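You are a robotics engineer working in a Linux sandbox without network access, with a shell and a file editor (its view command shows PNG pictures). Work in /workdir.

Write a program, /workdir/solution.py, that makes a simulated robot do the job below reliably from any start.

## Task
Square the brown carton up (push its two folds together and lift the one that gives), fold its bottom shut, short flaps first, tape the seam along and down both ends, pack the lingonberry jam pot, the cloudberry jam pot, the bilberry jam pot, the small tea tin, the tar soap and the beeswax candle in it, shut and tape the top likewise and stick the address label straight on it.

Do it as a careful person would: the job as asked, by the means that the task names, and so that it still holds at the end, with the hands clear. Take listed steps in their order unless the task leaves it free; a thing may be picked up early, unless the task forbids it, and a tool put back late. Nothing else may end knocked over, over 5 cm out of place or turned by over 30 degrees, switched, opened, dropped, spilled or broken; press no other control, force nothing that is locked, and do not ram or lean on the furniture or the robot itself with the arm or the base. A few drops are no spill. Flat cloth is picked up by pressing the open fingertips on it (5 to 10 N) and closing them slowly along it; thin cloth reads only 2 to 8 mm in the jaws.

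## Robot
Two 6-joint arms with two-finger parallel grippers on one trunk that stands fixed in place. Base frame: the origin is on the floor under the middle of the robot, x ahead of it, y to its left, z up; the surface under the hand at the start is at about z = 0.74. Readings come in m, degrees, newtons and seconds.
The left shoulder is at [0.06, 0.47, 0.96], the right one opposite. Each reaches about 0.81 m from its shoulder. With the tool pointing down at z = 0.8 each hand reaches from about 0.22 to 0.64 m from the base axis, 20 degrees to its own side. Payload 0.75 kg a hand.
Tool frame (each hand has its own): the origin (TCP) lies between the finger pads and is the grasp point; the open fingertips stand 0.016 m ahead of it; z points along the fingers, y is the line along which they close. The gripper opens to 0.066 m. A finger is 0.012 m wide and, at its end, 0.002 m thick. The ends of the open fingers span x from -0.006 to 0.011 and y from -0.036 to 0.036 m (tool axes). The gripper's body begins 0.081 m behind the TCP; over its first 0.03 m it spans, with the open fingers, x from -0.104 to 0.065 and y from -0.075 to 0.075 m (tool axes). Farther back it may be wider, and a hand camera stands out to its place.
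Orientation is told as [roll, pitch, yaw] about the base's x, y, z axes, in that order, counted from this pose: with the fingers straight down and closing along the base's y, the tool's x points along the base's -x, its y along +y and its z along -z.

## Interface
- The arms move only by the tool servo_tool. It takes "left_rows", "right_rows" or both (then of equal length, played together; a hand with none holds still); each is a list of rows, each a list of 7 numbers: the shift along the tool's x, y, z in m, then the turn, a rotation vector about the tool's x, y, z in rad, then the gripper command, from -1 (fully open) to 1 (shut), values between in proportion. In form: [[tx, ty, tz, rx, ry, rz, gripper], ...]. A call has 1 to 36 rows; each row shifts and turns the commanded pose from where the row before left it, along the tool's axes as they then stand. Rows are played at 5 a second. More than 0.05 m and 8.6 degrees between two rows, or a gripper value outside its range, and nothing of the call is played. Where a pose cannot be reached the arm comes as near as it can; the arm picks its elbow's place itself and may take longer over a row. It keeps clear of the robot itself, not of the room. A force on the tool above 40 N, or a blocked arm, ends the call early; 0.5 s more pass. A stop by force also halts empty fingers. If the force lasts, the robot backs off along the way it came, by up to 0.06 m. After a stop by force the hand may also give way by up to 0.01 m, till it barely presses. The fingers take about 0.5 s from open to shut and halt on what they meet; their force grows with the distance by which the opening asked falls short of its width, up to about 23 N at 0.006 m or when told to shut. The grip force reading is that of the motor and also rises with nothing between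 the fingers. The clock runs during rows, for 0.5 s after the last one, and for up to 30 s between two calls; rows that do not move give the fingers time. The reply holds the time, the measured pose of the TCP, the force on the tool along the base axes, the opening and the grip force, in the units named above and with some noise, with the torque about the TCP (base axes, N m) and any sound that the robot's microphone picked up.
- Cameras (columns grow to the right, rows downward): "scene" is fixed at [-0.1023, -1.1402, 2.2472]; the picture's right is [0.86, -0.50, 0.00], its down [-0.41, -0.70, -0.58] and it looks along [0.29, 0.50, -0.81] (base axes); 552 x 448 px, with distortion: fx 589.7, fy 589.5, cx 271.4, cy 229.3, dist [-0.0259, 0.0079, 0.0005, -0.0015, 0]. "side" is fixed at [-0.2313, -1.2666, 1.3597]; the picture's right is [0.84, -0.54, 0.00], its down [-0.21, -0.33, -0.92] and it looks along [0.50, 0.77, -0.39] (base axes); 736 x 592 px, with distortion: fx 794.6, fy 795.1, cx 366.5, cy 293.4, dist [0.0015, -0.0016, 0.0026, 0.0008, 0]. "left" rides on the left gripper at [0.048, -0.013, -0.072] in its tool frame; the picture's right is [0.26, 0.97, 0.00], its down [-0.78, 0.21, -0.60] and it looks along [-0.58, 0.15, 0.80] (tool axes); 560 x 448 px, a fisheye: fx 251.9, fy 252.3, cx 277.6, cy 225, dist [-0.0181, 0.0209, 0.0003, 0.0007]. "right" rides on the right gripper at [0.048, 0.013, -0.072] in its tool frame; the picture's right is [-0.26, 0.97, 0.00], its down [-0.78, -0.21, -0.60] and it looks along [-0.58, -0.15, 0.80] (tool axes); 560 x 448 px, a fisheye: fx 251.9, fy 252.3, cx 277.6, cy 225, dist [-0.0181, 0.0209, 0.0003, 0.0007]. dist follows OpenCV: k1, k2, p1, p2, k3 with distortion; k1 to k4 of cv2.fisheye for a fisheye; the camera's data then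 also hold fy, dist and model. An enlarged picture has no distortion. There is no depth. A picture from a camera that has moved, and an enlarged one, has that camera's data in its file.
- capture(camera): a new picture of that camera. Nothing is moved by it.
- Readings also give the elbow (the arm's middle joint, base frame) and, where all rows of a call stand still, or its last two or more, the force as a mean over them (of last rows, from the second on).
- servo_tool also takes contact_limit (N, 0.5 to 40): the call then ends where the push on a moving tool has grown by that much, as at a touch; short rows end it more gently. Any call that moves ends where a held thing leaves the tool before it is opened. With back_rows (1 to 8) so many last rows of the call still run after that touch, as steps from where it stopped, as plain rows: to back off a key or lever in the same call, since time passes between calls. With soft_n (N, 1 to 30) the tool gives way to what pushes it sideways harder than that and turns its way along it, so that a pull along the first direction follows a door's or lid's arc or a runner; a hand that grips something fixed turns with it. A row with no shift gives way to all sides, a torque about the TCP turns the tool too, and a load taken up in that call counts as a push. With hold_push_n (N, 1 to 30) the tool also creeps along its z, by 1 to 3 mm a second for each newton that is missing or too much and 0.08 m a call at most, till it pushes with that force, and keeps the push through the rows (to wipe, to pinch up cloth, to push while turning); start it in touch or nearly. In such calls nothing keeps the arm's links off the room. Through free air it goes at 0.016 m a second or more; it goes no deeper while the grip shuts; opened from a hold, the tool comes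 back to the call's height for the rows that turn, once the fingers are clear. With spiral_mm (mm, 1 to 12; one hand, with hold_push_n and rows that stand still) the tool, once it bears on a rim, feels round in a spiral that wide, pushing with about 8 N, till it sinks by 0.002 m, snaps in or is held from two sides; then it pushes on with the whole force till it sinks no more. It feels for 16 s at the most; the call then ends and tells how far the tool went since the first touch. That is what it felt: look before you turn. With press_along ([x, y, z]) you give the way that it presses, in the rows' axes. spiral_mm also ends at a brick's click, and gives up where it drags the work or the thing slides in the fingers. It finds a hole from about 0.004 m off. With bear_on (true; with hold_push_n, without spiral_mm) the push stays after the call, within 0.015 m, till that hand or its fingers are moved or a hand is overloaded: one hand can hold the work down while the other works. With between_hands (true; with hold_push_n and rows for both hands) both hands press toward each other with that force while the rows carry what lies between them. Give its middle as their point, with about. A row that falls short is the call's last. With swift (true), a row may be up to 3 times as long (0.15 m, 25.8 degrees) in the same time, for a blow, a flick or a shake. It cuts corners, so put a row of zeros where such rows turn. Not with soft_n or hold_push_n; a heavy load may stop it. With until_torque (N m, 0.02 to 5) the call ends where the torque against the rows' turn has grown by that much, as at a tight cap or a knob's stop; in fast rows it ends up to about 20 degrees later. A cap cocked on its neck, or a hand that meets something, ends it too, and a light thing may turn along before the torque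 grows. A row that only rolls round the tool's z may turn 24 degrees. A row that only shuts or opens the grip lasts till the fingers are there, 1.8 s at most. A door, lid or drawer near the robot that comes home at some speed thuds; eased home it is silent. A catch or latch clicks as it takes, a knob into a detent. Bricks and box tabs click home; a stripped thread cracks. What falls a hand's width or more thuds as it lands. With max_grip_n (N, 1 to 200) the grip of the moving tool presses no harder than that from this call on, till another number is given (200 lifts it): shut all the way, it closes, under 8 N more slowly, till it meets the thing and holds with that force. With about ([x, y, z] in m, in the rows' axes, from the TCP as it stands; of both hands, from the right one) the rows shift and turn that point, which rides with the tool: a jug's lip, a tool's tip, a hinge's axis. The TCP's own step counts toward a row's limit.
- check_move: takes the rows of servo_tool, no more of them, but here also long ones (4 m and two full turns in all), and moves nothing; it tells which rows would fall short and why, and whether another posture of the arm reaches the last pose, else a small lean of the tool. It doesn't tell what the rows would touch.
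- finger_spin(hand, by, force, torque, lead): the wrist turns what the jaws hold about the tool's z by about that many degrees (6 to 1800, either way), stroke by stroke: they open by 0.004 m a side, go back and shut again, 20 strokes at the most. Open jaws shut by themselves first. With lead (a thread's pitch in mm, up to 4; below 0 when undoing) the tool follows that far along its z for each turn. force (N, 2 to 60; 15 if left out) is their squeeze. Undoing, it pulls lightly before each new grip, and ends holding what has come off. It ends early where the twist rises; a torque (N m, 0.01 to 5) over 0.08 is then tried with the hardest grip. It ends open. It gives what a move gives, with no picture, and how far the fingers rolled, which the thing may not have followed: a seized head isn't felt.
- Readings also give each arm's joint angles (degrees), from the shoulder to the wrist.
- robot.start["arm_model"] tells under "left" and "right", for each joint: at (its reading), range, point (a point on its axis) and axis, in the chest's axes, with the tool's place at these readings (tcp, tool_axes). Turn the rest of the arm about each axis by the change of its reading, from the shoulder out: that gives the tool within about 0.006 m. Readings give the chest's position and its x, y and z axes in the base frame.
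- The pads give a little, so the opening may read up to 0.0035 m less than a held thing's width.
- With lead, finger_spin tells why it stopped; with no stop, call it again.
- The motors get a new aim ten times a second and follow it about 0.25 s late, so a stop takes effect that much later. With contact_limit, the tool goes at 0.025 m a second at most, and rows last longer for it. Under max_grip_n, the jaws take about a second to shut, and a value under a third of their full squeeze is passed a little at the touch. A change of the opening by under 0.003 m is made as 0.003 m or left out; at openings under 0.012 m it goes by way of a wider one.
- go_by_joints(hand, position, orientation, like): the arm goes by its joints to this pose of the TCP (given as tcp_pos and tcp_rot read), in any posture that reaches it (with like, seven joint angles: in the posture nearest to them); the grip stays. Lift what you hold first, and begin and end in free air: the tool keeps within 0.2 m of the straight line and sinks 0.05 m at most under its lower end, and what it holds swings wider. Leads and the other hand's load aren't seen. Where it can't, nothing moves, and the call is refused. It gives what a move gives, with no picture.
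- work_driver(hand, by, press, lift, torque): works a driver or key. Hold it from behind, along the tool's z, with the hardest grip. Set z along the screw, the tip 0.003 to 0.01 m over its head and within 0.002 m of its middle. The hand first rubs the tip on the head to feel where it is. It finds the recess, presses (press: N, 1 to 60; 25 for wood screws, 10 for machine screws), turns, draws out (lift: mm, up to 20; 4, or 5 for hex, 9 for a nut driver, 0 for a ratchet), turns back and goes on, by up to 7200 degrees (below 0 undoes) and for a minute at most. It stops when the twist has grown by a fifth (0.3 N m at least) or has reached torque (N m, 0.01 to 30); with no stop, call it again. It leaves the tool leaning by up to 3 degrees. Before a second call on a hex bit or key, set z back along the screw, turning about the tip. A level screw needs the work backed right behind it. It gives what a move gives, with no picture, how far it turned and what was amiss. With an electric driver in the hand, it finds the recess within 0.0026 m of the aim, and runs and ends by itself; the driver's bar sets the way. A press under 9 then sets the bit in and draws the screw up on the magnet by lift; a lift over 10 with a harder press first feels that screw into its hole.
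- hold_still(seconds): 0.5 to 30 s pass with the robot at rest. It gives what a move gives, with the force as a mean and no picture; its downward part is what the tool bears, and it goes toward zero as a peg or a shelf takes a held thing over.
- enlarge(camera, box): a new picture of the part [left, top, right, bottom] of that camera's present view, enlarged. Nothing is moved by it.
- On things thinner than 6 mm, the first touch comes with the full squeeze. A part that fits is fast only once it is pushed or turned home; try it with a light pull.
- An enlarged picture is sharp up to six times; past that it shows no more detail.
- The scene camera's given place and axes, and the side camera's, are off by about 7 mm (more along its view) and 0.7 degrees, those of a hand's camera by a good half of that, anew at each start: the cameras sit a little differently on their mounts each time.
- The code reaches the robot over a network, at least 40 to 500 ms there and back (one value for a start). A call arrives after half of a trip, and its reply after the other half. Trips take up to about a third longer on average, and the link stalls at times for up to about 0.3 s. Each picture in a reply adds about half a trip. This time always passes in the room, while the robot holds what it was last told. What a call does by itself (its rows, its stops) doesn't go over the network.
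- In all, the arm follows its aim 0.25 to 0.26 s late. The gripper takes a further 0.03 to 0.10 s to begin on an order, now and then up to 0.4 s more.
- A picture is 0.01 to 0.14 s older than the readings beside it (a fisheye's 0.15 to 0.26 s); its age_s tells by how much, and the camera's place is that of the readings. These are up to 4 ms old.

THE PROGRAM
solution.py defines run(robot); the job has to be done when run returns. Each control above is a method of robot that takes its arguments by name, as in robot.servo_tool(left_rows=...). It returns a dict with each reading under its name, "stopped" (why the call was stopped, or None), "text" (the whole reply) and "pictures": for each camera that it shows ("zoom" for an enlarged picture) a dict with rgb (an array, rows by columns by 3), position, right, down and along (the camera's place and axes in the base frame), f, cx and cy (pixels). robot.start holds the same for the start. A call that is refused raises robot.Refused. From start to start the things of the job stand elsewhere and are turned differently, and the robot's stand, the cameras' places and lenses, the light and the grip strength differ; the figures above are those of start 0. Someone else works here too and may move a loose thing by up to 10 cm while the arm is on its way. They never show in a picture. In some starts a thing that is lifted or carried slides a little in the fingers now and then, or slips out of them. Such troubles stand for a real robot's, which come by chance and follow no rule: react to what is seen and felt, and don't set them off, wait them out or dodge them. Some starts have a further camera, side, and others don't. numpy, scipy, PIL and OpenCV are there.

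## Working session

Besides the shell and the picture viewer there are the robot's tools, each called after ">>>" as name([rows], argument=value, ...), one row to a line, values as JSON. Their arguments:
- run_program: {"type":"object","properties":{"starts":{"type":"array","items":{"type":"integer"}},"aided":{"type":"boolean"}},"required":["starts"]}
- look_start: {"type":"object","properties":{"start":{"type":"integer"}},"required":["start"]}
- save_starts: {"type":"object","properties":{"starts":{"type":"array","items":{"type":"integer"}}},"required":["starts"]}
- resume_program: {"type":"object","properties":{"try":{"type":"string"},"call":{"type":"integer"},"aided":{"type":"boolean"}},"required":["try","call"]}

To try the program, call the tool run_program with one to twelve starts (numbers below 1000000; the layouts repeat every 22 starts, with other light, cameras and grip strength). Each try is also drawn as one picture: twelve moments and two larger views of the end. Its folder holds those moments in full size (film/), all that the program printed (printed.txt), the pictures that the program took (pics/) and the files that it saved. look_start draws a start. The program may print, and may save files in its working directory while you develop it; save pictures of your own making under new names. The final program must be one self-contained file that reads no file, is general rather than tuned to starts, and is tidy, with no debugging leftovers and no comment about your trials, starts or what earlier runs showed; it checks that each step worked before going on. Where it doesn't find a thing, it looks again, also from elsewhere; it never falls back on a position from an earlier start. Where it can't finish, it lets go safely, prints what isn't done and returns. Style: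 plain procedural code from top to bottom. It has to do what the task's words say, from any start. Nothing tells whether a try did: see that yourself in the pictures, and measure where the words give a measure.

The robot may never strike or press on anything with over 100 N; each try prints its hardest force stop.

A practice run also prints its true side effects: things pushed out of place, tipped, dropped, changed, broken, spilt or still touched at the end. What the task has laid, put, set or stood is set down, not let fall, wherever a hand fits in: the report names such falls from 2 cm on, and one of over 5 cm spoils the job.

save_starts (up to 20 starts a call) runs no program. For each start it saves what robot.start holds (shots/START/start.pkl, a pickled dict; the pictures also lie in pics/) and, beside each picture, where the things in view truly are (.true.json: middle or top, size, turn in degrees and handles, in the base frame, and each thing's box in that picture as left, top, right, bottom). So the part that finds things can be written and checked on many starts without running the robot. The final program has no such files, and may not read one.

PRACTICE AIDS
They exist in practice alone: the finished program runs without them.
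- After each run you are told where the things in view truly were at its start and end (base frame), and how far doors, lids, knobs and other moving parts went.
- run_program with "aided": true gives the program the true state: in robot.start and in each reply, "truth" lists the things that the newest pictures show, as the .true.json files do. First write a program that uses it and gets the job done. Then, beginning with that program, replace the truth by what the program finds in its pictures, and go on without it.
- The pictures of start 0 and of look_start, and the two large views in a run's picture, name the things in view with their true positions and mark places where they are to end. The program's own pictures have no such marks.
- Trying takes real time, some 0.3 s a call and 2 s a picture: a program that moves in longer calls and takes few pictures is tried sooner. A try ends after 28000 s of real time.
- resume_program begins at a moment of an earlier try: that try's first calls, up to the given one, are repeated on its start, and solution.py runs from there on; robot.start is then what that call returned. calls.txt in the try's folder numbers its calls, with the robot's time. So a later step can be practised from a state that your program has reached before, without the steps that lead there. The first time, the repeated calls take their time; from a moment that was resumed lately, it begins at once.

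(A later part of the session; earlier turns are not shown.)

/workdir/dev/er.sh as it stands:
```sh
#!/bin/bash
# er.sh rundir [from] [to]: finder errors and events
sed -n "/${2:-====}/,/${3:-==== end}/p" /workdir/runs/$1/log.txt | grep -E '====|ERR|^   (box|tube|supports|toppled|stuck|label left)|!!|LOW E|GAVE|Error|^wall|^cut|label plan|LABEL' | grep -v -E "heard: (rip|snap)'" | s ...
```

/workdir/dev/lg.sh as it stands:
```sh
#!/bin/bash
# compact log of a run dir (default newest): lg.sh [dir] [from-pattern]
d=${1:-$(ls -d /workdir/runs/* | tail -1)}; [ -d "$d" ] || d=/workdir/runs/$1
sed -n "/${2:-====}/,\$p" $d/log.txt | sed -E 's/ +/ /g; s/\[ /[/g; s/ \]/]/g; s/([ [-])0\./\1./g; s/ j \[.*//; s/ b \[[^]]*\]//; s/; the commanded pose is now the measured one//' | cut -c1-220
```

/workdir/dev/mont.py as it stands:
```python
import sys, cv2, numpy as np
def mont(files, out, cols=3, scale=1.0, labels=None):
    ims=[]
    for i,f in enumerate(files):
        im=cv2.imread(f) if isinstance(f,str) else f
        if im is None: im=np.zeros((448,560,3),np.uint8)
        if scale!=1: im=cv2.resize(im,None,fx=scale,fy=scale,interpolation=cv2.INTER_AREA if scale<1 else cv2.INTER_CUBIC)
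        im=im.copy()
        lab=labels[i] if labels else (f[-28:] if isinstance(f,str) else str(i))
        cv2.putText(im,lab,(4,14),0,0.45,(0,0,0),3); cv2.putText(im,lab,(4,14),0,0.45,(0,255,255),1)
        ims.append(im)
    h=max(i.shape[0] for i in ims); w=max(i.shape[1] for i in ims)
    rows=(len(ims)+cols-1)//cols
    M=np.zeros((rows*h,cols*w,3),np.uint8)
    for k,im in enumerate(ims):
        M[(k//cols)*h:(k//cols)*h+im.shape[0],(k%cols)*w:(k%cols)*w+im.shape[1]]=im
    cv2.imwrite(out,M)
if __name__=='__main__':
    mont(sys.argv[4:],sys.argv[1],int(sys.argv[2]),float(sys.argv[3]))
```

```bash
cd /workdir && dev/er.sh 094_start27 '==== *clear' '==== *square' | cut -c1-900; dev/er.sh 094_start27 '==== *pack' | cut -c1-1200; dev/er.sh 094_start38 '==== *pack' | cut -c1-900; dev/er.sh 094_start34 '==== *stick' | cut -c1-1800; cat src/g_label.py
```

```text
==== clear_work_area 29 t31| good bees +2,-1| good bees +2,+2| good smal +3,-1| good smal +1,-1| good tar +2,+0,+1.6| good tar +1,+4,-.2| good bilb -0,-1| good bilb +2,+4| good ling +3,-2| good ling +2,+2
== square_up 95 t186|
==== pack 402 t735|s.92| box -4,-0,+0.1 f-0/-0 n7/0 l-0/-1 r5/2 at [.368 -.248] 0 cpu 4| good ling +3,-1| good ling +3,+0| good ling +2,+1|s.96| box -1,+2,-.3 f-1/-0 n6/0 l-2/-1 r6/2 at [.37 -.246] -0 cpu 4| good clou +0,+4|[452] !! ['right hand out of reach, approached as far as the arm can: row 12 (row 12: the arm is stretched; short by .017 m and .0 degrees)']| LOW EASE -2 right carry:1151|[453] !! ['right hand out of reach, approached as far as the arm can: row 1 (row 1: the arm is stretched; short by .027 m and .0 degrees)']| good clou +3,+3| supports {'tar so': .89, 'cloudb': .63, 'bilber': .75, 'small ': .75, 'beeswa': .73}| toppled? bilberry jam pot .05 .385080510325853 [.311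 -.976 90.816] .6837353676416627| toppled? bilberry jam pot .13 .38762588165913325 [.311 -.976 90.816] .6837353676416627| toppled? bilberry jam pot .3 .3867358015423411 [.311 -.976 90.816] .6837353676416627| goods tar +2,+1,+0.2 | clou +2,+1 | bilb +2,+3 | smal +0,+3 | bees +1,+1 cpu 28| good clou +1,+3|[495] !! ['right hand out of reach, approached as far as the arm can: row 12 (row 12: the arm is stretched; short by .017 m and .0 degrees)']| LOW EASE -2 right carry:1151|[496] !! ['right hand out of re
== end 649 t1168|
==== pack 370 t760|s.96| box -3,+2,+0.4 f1/-0 n6/1 l1/-0 r6/4 at [.423 -.25] -1 cpu 4|GAVE UP the lingonberry jam pot is not packed
== end 385 t819|
==== stick_label 807 t1517|label plan ('left', (30, 0, 90))| still_there label +5,-0,+0.0| still_there label +20,+1,+0.2|[816] !! ['stopped in row 9 (left hand): the force on the tool passed its limit at 40 N (the readings are from after the stop)| label left on feeder .1571148904663744| LABEL [.397, -.08, .896] -85.0 42 [.857, .935] True| LABEL [.388, -.08, .852] -84.0 6 [.839, .864] True| LABEL [.386, -.078, .84] -83.0 0 [.84, .841] True| stuck [.391 -.08 6.233] .9141980016522447|GAVE UP the label sits askew
== end 849 t1589|
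# ---------------------------------------------------------------- labelling

LABEL_END, LABEL_HEIGHT, LABEL_HOLD = 0.057, 0.075, 0.016  # half its length, its height on the feeder, how deep it is pinched


def label_pose(point, az, hold, opening):
    """The fingertips at a point, one above the other, for a label that runs toward az."""
    pitch, swivel, roll = hold
    R = pointing(az, pitch, roll) @ turn(Y, swivel)
    return point - R @ vec(0.002, 0, 0.016), R, grip_for(opening)


def peeling_path(hold):
    middle, az = S['label']
    steps = ((-0.04, 0.1, 0.04), (-0.02, 0.0, 0.04), (LABEL_HOLD, 0.0, 0.04), (-0.005, 0.025, 0), (-0.04, 0.07, 0), (-0.06, 0.15, 0))
    return [label_pose(middle + (along - LABEL_END) * heading(az) + (LABEL_HEIGHT + up) * Z, az, hold, opening) for along, up, opening in steps]


def laying_path(hold):
    """The label's free end touches the lid first; the fingers then come down on an arc about it."""
    c, az = S['box']
    steps = ((-0.02, 0.13), (-0.02, 0.075), (-0.028, 0.048), (-0.036, 0.028), (LABEL_HOLD - LABEL_END, 0.012))
    return [label_pose(c + along * heading(az) + (LOW + up) * Z, az, hold, 0) for along, up in steps]


def plan_label():
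    """The hand and its hold that can both peel the label off its feeder and lay it on the box."""
    blocks, rated = obstacles(), []
    for hand in HANDS:
        for hold in ((pitch, swivel, roll) for pitch in (30, 38) for swivel in (0, 20, -20, 35, -35) for roll in (90, -90)):
            peel, lay = peeling_path(hold), laying_path(hold)
            room = min([room_for(pose, blocks[4:]) for pose in peel] + [room_for(pose, blocks[:-1]) for pose in lay])
            easy = best_posture(hand, peel + lay)[0] if room > 0.012 else 0
            if easy > 2:
                rated.append((min(room, 0.025) + 0.001 * min(easy, 12) - 0.0002 * (hold[0] + abs(hold[1])), hand, hold))
    return max(rated)[1:] if rated else None


def push_box_aside():
    """Push the shut box to the right, away from the label's feeder."""
    c, az = S['box']
    R = pointing(-90, 35)
    first, last = c + (SHORT + 0.03) * Y + 0.06 * Z, vec(c[0], -0.27 + SHORT, TABLE + 0.06)
    path = [tip_at(point, R) for point in (first + 0.11 * Z, first, last, last + 0.03 * Y, last + 0.05 * Y + 0.13 * Z)]
    park('right')
    travel('left', *path)
    go('left', path[1])
    trim('left')
    go('left', path[2], speed=0.06)
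    go('left', *path[3:])
    S['box'] = (vec(c[0], -0.27, TABLE), 0.0)
    find_box()


def press_label():
    """Dab the label down with both fingertips, from end to end."""
    c, az = S['box']
    plans = [(hand, [tip_at(c + along * heading(az) + (LOW + 0.02) * Z, pointing(az + way, pitch), grip_for(0.04))
                     for along in (0.042, 0.014, -0.014, -0.042)])
             for hand in HANDS for way, pitch in ((0, 90), (180, 90), (0, 75))]
    hand, dabs = max(plans, key=lambda plan: min(best_posture(*plan)[0], 15))
    park('left' if hand == 'right' else 'right')
    travel(hand, raised(dabs[0], 0.08), *dabs)
    for dab in dabs:
        go(hand, dab, speed=0.1)
        trim(hand)
        go(hand, raised(dab, -0.02 - 0.008), speed=0.04, rest=3)
        go(hand, raised(dab, 0.015), speed=0.1, rest=0)
    peek_label()
    lift_off(hand)


def peel_label():
    """Pinch the label's free end and peel it off the feeder. Gives the hand and its hold."""
    for attempt in range(6):
        if plan_label() is None and S['box'][0][1] > -0.24:
            push_box_aside()
        plan = plan_label()
        log('label plan', plan)
        if plan is None:
            raise GiveUp('the label is out of reach')
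        hand, hold = plan
        park('left' if hand == 'right' else 'right')
        travel(hand, *peeling_path(hold), *laying_path(hold))
        if not still_there(hand, 'label'):
            continue
        go(hand, peeling_path(hold)[1])
        trim(hand)
        if not still_there(hand, 'label'):
            continue
        peel = peeling_path(hold)
        go(hand, peel[1], peel[2], speed=0.04)
        set_grip(hand, SHUT, rest=5)
        go(hand, *peel[3:], speed=0.05)
        support = locate([look(hand)], 'label', S['label'], 0.012, 0)[1]
        log('   label left on feeder', support)
        if support < 0.6:
            return hand, hold
    raise GiveUp('the label does not come off its feeder')


def stick_label():
    hand, hold = peel_label()
    lay = laying_path(hold)
    go(hand, *lay[:2], speed=0.1)
    trim(hand)
    peek_label(hand)
    go(hand, *lay[2:], speed=0.03)
    press_down(hand, 3, 0 * Z, rest=7)
    peek_label(hand)
    p, R = S['aim'][hand]
    go(hand, (p + 0.006 * Z, R, grip_for(0.012)), rest=4)
    shift(hand, 0.004 * Z - 0.045 * heading(S['box'][1]), speed=0.03)
    lift_off(hand)
    press_label()
    c, az = S['box']
    state, support = locate([look_at('right', c + LOW * Z, az, 80, 0.2)], 'stuck', (c, az), 0.04, 15)
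    log('   stuck', state, support)
    if support < 0.5:
        raise GiveUp('the label is not seen on the lid')
    if abs(state[2] - az) > 10:
        raise GiveUp('the label sits askew')
```

```bash
cd /workdir && dev/lg.sh 094_start34 '==== *stick_label' | grep -v '@' | head -32 | cut -c1-150; ls runs/094_start34 | grep -E 'p8[0-9][0-9].*png' | tr '\n' ' '; grep -h -i -E 'side effects|moved|someone' runs/094_start34/printed.txt | head -3
```

```text
==== stick_label 807 t1517 10:01:07
label plan ('left', (30, 0, 90))
[808] t1520 T park:1104 r p [.357 -.47 1.054] e [-3 0 -6] [0 1 0] F [-6 0 -5] gap 66
[809] t1522 travel:306 l p [.36 .32 1.051] e [0 0 -9] [1 2 0] F [-1 2 -4] gap 40
[810] t1525 T peel_label:2192 l p [.54 .134 .915] e [-2 3 -8] [0 1 0] F [-6 7 2] gap 40
 label [.66 .13 .033] .94
 ERR still_there label +5,-0,+0.0 cpu 0
[812] t1527 peel_label:2195 l p [.564 .136 .815] e [-5 4 -8] [1 1 0] F [-6 6 4] gap 40
 label [.675 .131 .235] .76
 ERR still_there label +20,+1,+0.2 cpu 0
[814] t1530 peel_label:2200 l p [.62 .132 .82] e [-1 -1 -3] [0 0 0] F [-8 6 5] gap 40
[815] t1532 peel_label:2201 l p [.619 .13 .82] e [-1 -2 -3] [0 0 0] F [-13 9 7] gap 9
[816] !! ['stopped in row 9 (left hand): the force on the tool passed its limit at 40 N (the readings are from after the stop); the commanded pose is 
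[816] t1535 peel_label:2202 l p [.587 .148 .822] e [0 0 0] [0 0 0] F [-12 8 4] gap 9
 label left on feeder .1571148904663744
[818] t1541 stick_label:2213 l p [.361 -.09 .928] e [1 0 6] [0 -1 0] F [-1 -2 4] gap 0
 LABEL [.397, -.08, .896] -85.0 42 [.857, .935] True
[821] t1545 stick_label:2216 l p [.343 -.088 .859] e [4 0 0] [0 0 0] F [0 -2 4] gap 0
[822] t1547 press_down:247 l p [.342 -.089 .857] e [3 -1 -2] [-1 -1 0] F [-2 8 6] gap 0
 LABEL [.388, -.08, .852] -84.0 6 [.839, .864] True
[825] t1550 stick_label:2220 l p [.342 -.088 .855] e [3 0 -8] [0 -1 0] F [1 -3 1] gap 12
[826] t1552 stick_label:2221 l p [.304 -.082 .855] e [10 2 -12] [1 -1 0] F [4 -15 -2] gap 12
[827] t1554 lift_off:1313 l p [.295 -.082 .941] e [1 1 -26] [2 0 0] F [2 -4 -6] gap 12
[828] t1555 travel:306 l p [.295 -.082 .944] e [1 1 -23] [2 0 0] F [2 -13 -4] gap 66
[829] t1560 T park:1104 l p [.362 .318 1.052] e [2 -2 -8] [0 1 0] F [9 -3 1] gap 66
[830] t1561 travel:306 r p [.359 -.47 1.056] e [-1 0 -4] [0 1 0] F [6 0 4] gap 40
[831] t1562 T press_label:2171 r p [.431 -.102 .947] e [-4 -1 -8] [-1 1 1] F [-11 -12 -3] gap 40
[832] t1564 press_label:2173 r p [.433 -.101 .873] e [-2 0 -2] [0 0 0] F [1 2 4] gap 40
[833] t1567 press_label:2175 r p [.434 -.1 .855] e [-1 1 8] [0 0 1] F [1 1 18] gap 39
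[834] t1568 press_label:2176 r p [.431 -.105 .868] e [-4 -4 -22] [-2 2 0] F [0 0 -5] gap 40
[835] t1569 press_label:2173 r p [.406 -.101 .858] e [-1 -3 -17] [-1 1 0] F [11 13 -3] gap 40
[836] t1571 press_label:2175 r p [.408 -.098 .854] e [1 0 7] [1 -1 0] F [6 8 5] gap 40
p804_tape_seam_left.png p806_tape_seam_right.png p811_stick_label_left.png p813_stick_label_left.png p817_stick_label_left.png p819_stick_label_left.png p820_stick_label_scene.png p823_stick_label_left.png p824_stick_label_scene.png p844_stick_label_scene.png p848_stick_label_right.png 
```

```bash
cd /workdir && python3 dev/mont.py /tmp/m.png 3 0.9 runs/094_start34/p811_stick_label_left.png runs/094_start34/p813_stick_label_left.png runs/094_start34/p817_stick_label_left.png; for r in runs/09[2-4]_*; do echo -n "$(basename $r) "; sed -n '/==== *stick_label/,$p' $r/log.txt | grep -E 'label plan|^   label \[|ERR.*label|left on|stuck|peel_label.*gap +[1-9]$' | sed -E 's/^   label \[.*\] /s/; s/ +/ /g; s/ERR still_there label//; s/cpu [0-9]+//; s/label left on feeder (....).*/left \1/; s/label plan//; s/(stuck \[[^]]*\]).*/\1/' | tr '\n' ' '; echo; done | grep '(' | cut -c1-200
```

```text
092_start0  ('right', (30, 0, -90)) s0.93   +2,-2,+0.5  s0.9   +5,-3,+0.5   left 0.37  stuck [ 0.391 -0.265 -0.038] 
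092_start20  ('right', (30, 0, 90)) s0.93   +3,+2,-0.0  s0.48   +3,+2,-0.0  
092_start3  ('left', (30, 35, 90)) s0.91   +6,+9,+0.5  s0.88   +3,+9,+2.4   left 0.00  stuck [ 0.389 -0.136 -7.934] 
093_start29  ('right', (38, 0, -90)) s0.91   +2,+0,+0.2  s0.87   +0,-1,+0.4   left 0.22  stuck [ 0.388 -0.265 -0.703] 
093_start32  ('right', (38, 20, 90)) s0.91   -1,+1,-0.6  s0.77   -11,+4,-0.2   left 0.39  stuck [ 0.378 -0.266 1.673] 
093_start37  ('right', (30, 0, 90)) s0.91   -2,+1,-1.0  s0.82   -1,+1,-0.5   left 0.23  stuck [ 0.397 -0.267 0.996] 
094_start23  ('right', (38, 0, -90)) s0.93   +4,-8,-0.3  s0.9   +3,-9,+0.1   left 0.20  stuck [ 0.369 -0.262 -1.235] 
094_start28  ('left', (30, 0, 90)) s0.94   +5,+3,-0.5  s0.9   +4,+2,-0.5   left 0.33  stuck [ 0.403 -0.097 -5.106] 
094_start34  ('left', (30, 0, 90)) s0.94   +5,-0,+0.0  s0.76   +20,+1,+0.2   left 0.15  stuck [ 0.391 -0.08 6.233] 
094_start35  ('right', (30, 20, 90)) s0.92   +0,+1,-0.7  s0.87   -3,+2,+0.1   left 0.25  stuck [ 0.388 -0.271 0.66 ] 
094_start39  ('left', (30, 35, 90)) s0.91   -0,+5,-0.7  s0.83   -8,+6,-1.3   label left on feeder 0.0  stuck [ 0.389 -0.119 -4.176] 
094_start41  ('left', (30, 35, 90)) s0.9   +5,+4,+0.1  s0.84   -1,+7,-0.0   left 0.09  stuck [ 0.387 -0.125 -9.33 ] 
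094_start43  ('right', (30, 0, 90)) s0.91   +2,-0,-0.7  s0.85   -8,-0,-0.3   left 0.25  stuck [ 0.395 -0.262 1.911] 
```

View /tmp/m.png

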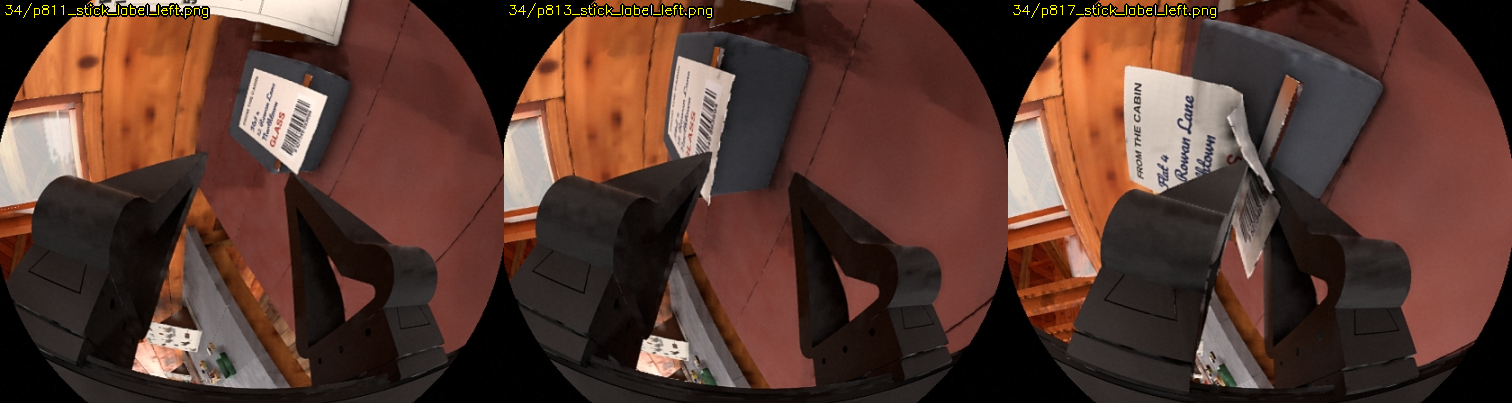

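```bash
cd /workdir && ls && wc -l src/* && cat src/g_label.py
```

```text
__pycache__
dev
pics
runs
shots
solution.py
src
src_085
src_086
src_091
src_092
src_094
start0
v
   324 src/a_motion.py
   313 src/b_see.py
   325 src/b_zfind.py
   324 src/c_goods.py
   495 src/d_carton.py
   243 src/e_tape.py
    70 src/f_flip.py
   122 src/g_label.py
    41 src/z_run.py
  2257 total
# ---------------------------------------------------------------- labelling

LABEL_END, LABEL_HEIGHT, LABEL_HOLD = 0.057, 0.075, 0.016  # half its length, its height on the feeder, how deep it is pinched


def label_pose(point, az, hold, opening):
    """The fingertips at a point, one above the other, for a label that runs toward az."""
    pitch, swivel, roll = hold
    R = pointing(az, pitch, roll) @ turn(Y, swivel)
    return point - R @ vec(0.002, 0, 0.016), R, grip_for(opening)


def peeling_path(hold):
    middle, az = S['label']
    steps = ((-0.04, 0.1, 0.04), (-0.02, 0.0, 0.04), (LABEL_HOLD, 0.0, 0.04), (-0.005, 0.025, 0), (-0.04, 0.07, 0), (-0.06, 0.15, 0))
    return [label_pose(middle + (along - LABEL_END) * heading(az) + (LABEL_HEIGHT + up) * Z, az, hold, opening) for along, up, opening in steps]


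def laying_path(hold):
    """The label's free end touches the lid first; the fingers then come down on an arc about it."""
    c, az = S['box']
    steps = ((-0.02, 0.13), (-0.02, 0.075), (-0.028, 0.048), (-0.036, 0.028), (LABEL_HOLD - LABEL_END, 0.012))
    return [label_pose(c + along * heading(az) + (LOW + up) * Z, az, hold, 0) for along, up in steps]


def plan_label():
    """The hand and its hold that can both peel the label off its feeder and lay it on the box."""
    blocks, rated = obstacles(), []
    for hand in HANDS:
        for hold in ((pitch, swivel, roll) for pitch in (30, 38) for swivel in (0, 20, -20, 35, -35) for roll in (90, -90)):
            peel, lay = peeling_path(hold), laying_path(hold)
            room = min([room_for(pose, blocks[4:]) for pose in peel] + [room_for(pose, blocks[:-1]) for pose in lay])
            easy = best_posture(hand, peel + lay)[0] if room > 0.012 else 0
            if easy > 2:
                rated.append((min(room, 0.025) + 0.001 * min(easy, 12) - 0.0002 * (hold[0] + abs(hold[1])), hand, hold))
    return max(rated)[1:] if rated else None


def push_box_aside():
    """Push the shut box to the right, away from the label's feeder."""
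    c, az = S['box']
    R = pointing(-90, 35)
    first, last = c + (SHORT + 0.03) * Y + 0.06 * Z, vec(c[0], -0.27 + SHORT, TABLE + 0.06)
    path = [tip_at(point, R) for point in (first + 0.11 * Z, first, last, last + 0.03 * Y, last + 0.05 * Y + 0.13 * Z)]
    park('right')
    travel('left', *path)
    go('left', path[1])
    trim('left')
    go('left', path[2], speed=0.06)
    go('left', *path[3:])
    S['box'] = (vec(c[0], -0.27, TABLE), 0.0)
    find_box()


def press_label():
    """Dab the label down with both fingertips, from end to end."""
    c, az = S['box']
    plans = [(hand, [tip_at(c + along * heading(az) + (LOW + 0.02) * Z, pointing(az + way, pitch), grip_for(0.04))
                     for along in (0.042, 0.014, -0.014, -0.042)])
             for hand in HANDS for way, pitch in ((0, 90), (180, 90), (0, 75))]
    hand, dabs = max(plans, key=lambda plan: min(best_posture(*plan)[0], 15))
    park('left' if hand == 'right' else 'right')
    travel(hand, raised(dabs[0], 0.08), *dabs)
    for dab in dabs:
        go(hand, dab, speed=0.1)
        trim(hand)
        go(hand, raised(dab, -0.02 - 0.008), speed=0.04, rest=3)
        go(hand, raised(dab, 0.015), speed=0.1, rest=0)
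    peek_label()
    lift_off(hand)


def peel_label():
    """Pinch the label's free end and peel it off the feeder. Gives the hand and its hold."""
    for attempt in range(6):
        if plan_label() is None and S['box'][0][1] > -0.24:
            push_box_aside()
        plan = plan_label()
        log('label plan', plan)
        if plan is None:
            raise GiveUp('the label is out of reach')
        hand, hold = plan
        park('left' if hand == 'right' else 'right')
        travel(hand, *peeling_path(hold), *laying_path(hold))
        if not still_there(hand, 'label'):
            continue
        go(hand, peeling_path(hold)[1])
        trim(hand)
        if not still_there(hand, 'label'):
            continue
        peel = peeling_path(hold)
        go(hand, peel[1], peel[2], speed=0.04)
        set_grip(hand, SHUT, rest=5)
        go(hand, *peel[3:], speed=0.05)
        support = locate([look(hand)], 'label', S['label'], 0.012, 0)[1]
        log('   label left on feeder', support)
        if support < 0.6:
            return hand, hold
    raise GiveUp('the label does not come off its feeder')


def stick_label():
    hand, hold = peel_label()
    lay = laying_path(hold)
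    go(hand, *lay[:2], speed=0.1)
    trim(hand)
    peek_label(hand)
    go(hand, *lay[2:], speed=0.03)
    press_down(hand, 3, 0 * Z, rest=7)
    peek_label(hand)
    p, R = S['aim'][hand]
    go(hand, (p + 0.006 * Z, R, grip_for(0.012)), rest=4)
    shift(hand, 0.004 * Z - 0.045 * heading(S['box'][1]), speed=0.03)
    lift_off(hand)
    press_label()
    c, az = S['box']
    state, support = locate([look_at('right', c + LOW * Z, az, 80, 0.2)], 'stuck', (c, az), 0.04, 15)
    log('   stuck', state, support)
    if support < 0.5:
        raise GiveUp('the label is not seen on the lid')
    if abs(state[2] - az) > 10:
        raise GiveUp('the label sits askew')
```

```bash
cd /workdir && cat src/a_motion.py
```

```text
"""Squares up a flat carton, seals its bottom, packs it, seals its top and labels it."""
import math

import cv2
import numpy as np
from scipy.linalg import block_diag
from scipy.optimize import linear_sum_assignment
from scipy.spatial.transform import Rotation

X, Y, Z = np.eye(3)
HANDS = ('left', 'right')
OPEN, SHUT = -1.0, 1.0
TABLE = 0.74
STRAIGHT_DOWN = np.diag([-1.0, 1.0, -1.0])
SHOULDER = {'left': np.array([0.06, 0.47, 0.96]), 'right': np.array([0.06, -0.47, 0.96])}
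UPPER_ARM, FOREARM, WRIST_TO_TCP = 0.3058, 0.3, 0.1997
JOINT_LOW = np.array([-175, -100, -5, -172, -100, -172])
JOINT_HIGH = np.array([175, 68, 160, 172, 122, 172])
JOINT_SIGN = {'left': np.array([-1, 1, 1, -1, 1, -1]), 'right': np.ones(6)}

S = {}  # the robot, its newest readings, what the hands were told and where things were seen


class GiveUp(Exception):
    """A step could not be done."""


# ---------------------------------------------------------------- geometry

def vec(*values):
    return np.array(values, float)


def unit(v):
    return v / np.linalg.norm(v)


def heading(az):
    return vec(math.cos(math.radians(az)), math.sin(math.radians(az)), 0)


def axes_of(az):
    return heading(az), heading(az + 90)


def sloping(direction, degrees):
    return math.cos(math.radians(degrees)) * direction + math.sin(math.radians(degrees)) * Z


def azimuth(v):
    return float(np.degrees(np.arctan2(v[1], v[0])))


def wrap(angle, period=360):
    return (angle + period / 2) % period - period / 2


def spin(rotvec):
    return cv2.Rodrigues(np.asarray(rotvec, float))[0]


def rotvec_of(R):
    return cv2.Rodrigues(R)[0].ravel()


def turn(axis, degrees):
    return spin(axis * math.radians(degrees))


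def pointing(az, pitch=90, roll=0):
    """Tool axes for fingers that point to az, pitch below level. Roll 0 has the hand's camera below them."""
    return turn(Z, az) @ turn(Y, pitch - 90) @ STRAIGHT_DOWN @ turn(Z, -roll)


def grip_for(gap):
    return float(np.clip(1 - gap / 0.033, OPEN, SHUT))


def raised(pose, by):
    return (pose[0] + by * Z, *pose[1:])


def between(a, b, steps):
    """The poses from a (left out) to b."""
    rv = rotvec_of(a[1].T @ b[1])
    return [(a[0] + (b[0] - a[0]) * k / steps, a[1] @ spin(rv * k / steps)) for k in range(1, steps + 1)]


def steps_for(a, b, length, degrees):
    angle = np.degrees(np.linalg.norm(rotvec_of(a[1].T @ b[1])))
    return max(1, int(np.ceil(max(np.linalg.norm(b[0] - a[0]) / length, angle / degrees) - 1e-6)))


# ---------------------------------------------------------------- the arms

def postures(hand, p, R):
    """The wrist's distance from the shoulder and the two sets of joint angles that reach a pose."""
    x, y, z = (p - WRIST_TO_TCP * R[:, 2] - SHOULDER[hand]).tolist()
    reach = math.sqrt(x * x + y * y + z * z)
    m = min(max(reach, 0.05), UPPER_ARM + FOREARM - 1e-4)
    waist, rise = math.atan2(y, x), math.atan2(z, math.hypot(x, y))
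    lift = rise + math.acos((UPPER_ARM ** 2 + m * m - FOREARM ** 2) / (2 * UPPER_ARM * m))
    slope = math.acos((FOREARM ** 2 + m * m - UPPER_ARM ** 2) / (2 * FOREARM * m)) - rise
    cw, sw, cs, ss = math.cos(waist), math.sin(waist), math.cos(slope), math.sin(slope)
    M = (np.array([[cw * cs, sw * cs, -ss], [-sw, cw, 0], [cw * ss, sw * ss, cs]]) @ R).tolist()
    bend, twist = math.atan2(math.hypot(M[1][2], M[2][2]), M[0][2]), math.atan2(M[1][2], -M[2][2])
    ct, st = math.cos(twist), math.sin(twist)
    roll = math.atan2(math.sin(bend) * M[0][1] + math.cos(bend) * (ct * M[2][1] - st * M[1][1]), ct * M[1][1] + st * M[2][1])
    waist, lift, slope, twist, bend, roll = map(math.degrees, (waist, lift, slope, twist, bend, roll))
    arm = [waist, 78.8 - lift, slope + 11.2 + lift]
    return reach, np.array([arm + [twist, bend, roll], arm + [wrap(twist + 180), -bend, wrap(roll + 180)]])


def pose_of(hand, q):
    """The tool's pose at these joint angles."""
    lift = 78.8 - q[1]
    slope = q[2] - 11.2 - lift
    wrist = SHOULDER[hand] + UPPER_ARM * sloping(heading(q[0]), lift) + FOREARM * sloping(heading(q[0]), -slope)
    R = turn(Z, q[0]) @ turn(Y, slope) @ turn(X, q[3]) @ turn(Y, q[4]) @ turn(X, q[5]) @ np.c_[-Z, Y, X]
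    return wrist + WRIST_TO_TCP * R[:, 2], R


def nearest_posture(hand, p, R, like):
    reach, options = postures(hand, p, R)
    changes = wrap(options - like)
    return reach, like + changes[np.abs(changes).sum(axis=1).argmin()]


def ease(reach, q):
    """How far a posture is from the joints' ends, full stretch and a straight wrist, in about degrees."""
    return min((0.6 - reach) * 500, np.minimum(q - JOINT_LOW, JOINT_HIGH - q).min(), abs(q[4]) - 9)


def in_reach(hand, pose, reach=0.585):
    """A pose, drawn toward the shoulder at its height as far as the arm's length asks."""
    x, y, z = pose[0] - WRIST_TO_TCP * pose[1][:, 2] - SHOULDER[hand]
    excess = max(0, 1 - math.sqrt(max(reach ** 2 - z * z, 0.01)) / math.hypot(x, y))
    return (pose[0] - excess * vec(x, y, 0), *pose[1:])


def ease_along(hand, q, ways):
    """The least ease on the path through ways, for an arm that starts in posture q."""
    least = 90.0
    for a, b in zip([ways[0]] + list(ways), ways):
        for p, R in between(a, b, steps_for(a, b, 0.04, 10)):
            reach, q = nearest_posture(hand, p, R, q)
            least = min(least, ease(reach, q))
    return least


def best_posture(hand, ways):
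    """The ease of a path and the posture to begin it in."""
    now = joints(hand)
    rated = [(ease_along(hand, q, ways), q) for q in postures(hand, *ways[0][:2])[1]]
    return max(rated, key=lambda r: min(r[0], 12) - 0.01 * np.abs(r[1] - now).max())


def call(name, **args):
    reply = getattr(S['robot'], name)(**args)
    if 'left_tcp_pos' in reply:
        S['now'] = reply
    S['heard'] += ' '.join(line for line in reply['text'].split('\n') if line.startswith('heard'))
    return reply


def joints(hand):
    return np.delete(np.array(S['now'][hand + '_joint angles'], float), 2) * JOINT_SIGN[hand]


def read_tool(hand):
    R = Rotation.from_euler('xyz', S['now'][hand + '_tcp_rot'], degrees=True).as_matrix()
    return np.array(S['now'][hand + '_tcp_pos'], float), R @ STRAIGHT_DOWN


def offset_pose(hand, pose, q, offsets):
    """Where a pose that rides on the hand gets to when the arm's joints and its foot are off by offsets."""
    (p0, R0), (p1, R1) = pose_of(hand, q), pose_of(hand, q + offsets[:6])
    return p1 + R1 @ R0.T @ (pose[0] - p0) + offsets[6:9], R1 @ R0.T @ pose[1]


def tool(hand):
    """The tool's true pose, as far as the pictures have shown how the readings err."""
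    return offset_pose(hand, read_tool(hand), joints(hand), S['offsets'][hand])


def as_read(hand, pose, q):
    """What the readings say when the tool truly is at a pose, in posture q."""
    return offset_pose(hand, pose, q, -S['offsets'][hand])


def gap(hand):
    return S['now'][hand + '_finger_gap']


def reset_aim(hand, aim, told):
    S['aim'][hand], S['told'][hand], S['bias'][hand] = aim, told, np.zeros(6)


def move(left=None, right=None, speed=0.15, rate=38, rest=1, **options):
    """Lead the hands through lists of (position, axes[, grip]). Tells whether they were not stopped."""
    ways = {h: w for h, w in zip(HANDS, (left, right)) if w}
    rows, q = {h: [] for h in ways}, {h: joints(h) for h in ways}
    for i in range(max(map(len, ways.values()))):
        goals = {}
        for h, w in ways.items():
            p, R, *grip = w[min(i, len(w) - 1)]
            for pose in between(S['aim'][h], (p, R), steps_for(S['aim'][h], (p, R), 0.04, 10)):
                q[h] = nearest_posture(h, *pose, q[h])[1]
            S['aim'][h] = (p, R)
            S['grip'][h] = grip[0] if grip else S['grip'][h]
            p, R = as_read(h, (p, R), q[h])
            goals[h] = (p + S['bias'][h][:3], spin(S['bias'][h][3:]) @ R)
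        steps = max(steps_for(S['told'][h], goals[h], speed / 5, rate / 5) for h in ways)
        for h in ways:
            for p, R in between(S['told'][h], goals[h], steps):
                p0, R0 = S['told'][h]
                rows[h].append([*map(float, R0.T @ (p - p0)), *map(float, rotvec_of(R0.T @ R)), S['grip'][h]])
                S['told'][h] = (p, R)
    for h in ways:
        rows[h] += [[0.0] * 6 + [S['grip'][h]]] * rest
    for i in range(0, max(map(len, rows.values())), 36):
        reply = call('servo_tool', **{h + '_rows': r[i:i + 36] for h, r in rows.items()}, **options)
        if reply['stopped'] or 'out of reach' in reply['text']:
            for h in ways:
                reset_aim(h, tool(h), read_tool(h))
            return False
    return True


def go(hand, *ways, **options):
    return move(**{hand: list(ways)}, **options)


def shift(hand, *offsets, **options):
    """Move the aim by offsets, each counted from where it is now."""
    p, R = S['aim'][hand]
    return go(hand, *[(p + d, R) for d in offsets], **options)


def set_grip(hand, grip, rest=4):
    return go(hand, (*S['aim'][hand], grip), rest=rest)


def press_down(hand, push, offset, **options):
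    """Move by an offset while the robot keeps a downward push. The aim follows as the tool creeps down."""
    p, R = S['aim'][hand]
    done = go(hand, (p + offset, R), hold_push_n=push, press_along=(R.T @ -Z).tolist(), **options)
    crept = tool(hand)[0][2] - S['aim'][hand][0][2]
    S['aim'][hand], S['told'][hand] = raised(S['aim'][hand], crept), raised(S['told'][hand], crept)
    return done


def let_up(hand, by=0.06):
    """Lift a hand that has pressed down. The robot aimed deeper than it was told, so the lag is taken anew."""
    if shift(hand, by * Z, speed=0.1):
        trim(hand, gain=1)


def trim(hand, free=None, gain=0.85):
    """The joints are soft: from now on, ask for as much more as the tool fell short, except along free."""
    (p, R), (q, Q) = S['aim'][hand], tool(hand)
    short = p - q
    if free is not None:
        short -= free * (short @ free)
    S['bias'][hand] = S['bias'][hand] + gain * np.r_[short, rotvec_of(R @ Q.T)]


def detour(hand, goal, q):
    """By how much to rise first and to come down last, so that a move by the joints clears what stands on the table."""
    blocks, now, rated = obstacles(), S['aim'][hand], []
    wanted = min(0.05, room_for(now, blocks) - 0.008, room_for(goal, blocks) - 0.008)
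    for up, down in ((0, 0), (0.06, 0), (0, 0.06), (0.06, 0.06), (0.12, 0), (0, 0.12), (0.12, 0.06), (0.06, 0.12), (0.12, 0.12), (0.2, 0.12), (0.12, 0.2)):
        ends = []
        for pose, like, by in ((now, joints(hand), up), (goal, q, down)):
            reach, options = postures(hand, *raised(pose, by)[:2])
            nearest = options[np.abs(options - like).sum(axis=1).argmin()]
            ends += [nearest] if by == 0 or ease(reach, nearest) > 0 else []
        if len(ends) == 2:
            room = min(room_for(pose_of(hand, ends[0] + s * (ends[1] - ends[0])), blocks) for s in np.linspace(0.05, 0.95, 15))
            rated.append((room, up, down))
            if room > wanted:
                break
    return max(rated)[1:]


def swing_to(hand, pose, q):
    """Go by the joints to a pose, in the posture nearest to q. Tells whether there was a way."""
    told = as_read(hand, pose, nearest_posture(hand, *pose, q)[1])
    rpy = Rotation.from_matrix(told[1] @ STRAIGHT_DOWN).as_euler('xyz', degrees=True)
    try:
        call('go_by_joints', hand=hand, position=told[0].tolist(), orientation=rpy.tolist(),
             like=np.insert(q * JOINT_SIGN[hand], 2, 0).tolist())
    except S['robot'].Refused:
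        return False
    reset_aim(hand, pose, told)
    return True


def travel(hand, *ways):
    """Go through free air to the first of ways, in the posture that suits all of them."""
    q = best_posture(hand, ways)[1]
    up, down = detour(hand, ways[0][:2], q) if 'goods' in S else (0, 0)
    if up:
        shift(hand, up * Z, rest=0)
    if len(ways[0]) > 2 and ways[0][2] != S['grip'][hand]:
        set_grip(hand, ways[0][2], rest=0)
    goal = raised(ways[0], down)[:2]
    if not swing_to(hand, goal, q):
        start, options = joints(hand), postures(hand, *goal)[1]
        end = options[np.abs(options - q).sum(axis=1).argmin()]
        for part in (start + s * (end - start) for s in (1 / 3, 2 / 3, 1)):
            part[4] = math.copysign(max(abs(part[4]), 8), part[4])
            if not swing_to(hand, pose_of(hand, part), part):
                raise GiveUp(f'the {hand} arm finds no way')
    if down:
        go(hand, ways[0])


def begin(robot):
    S.update(robot=robot, now=robot.start, heard='', aim={}, told={}, bias={}, grip={h: OPEN for h in HANDS},
             offsets={h: np.zeros(15) for h in HANDS}, doubt=first_doubt(), tone=dict.fromkeys(HANDS, TABLE_TONE),
             flaps=dict(ALL_OPEN))
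    for hand in HANDS:
        reset_aim(hand, tool(hand), read_tool(hand))
```

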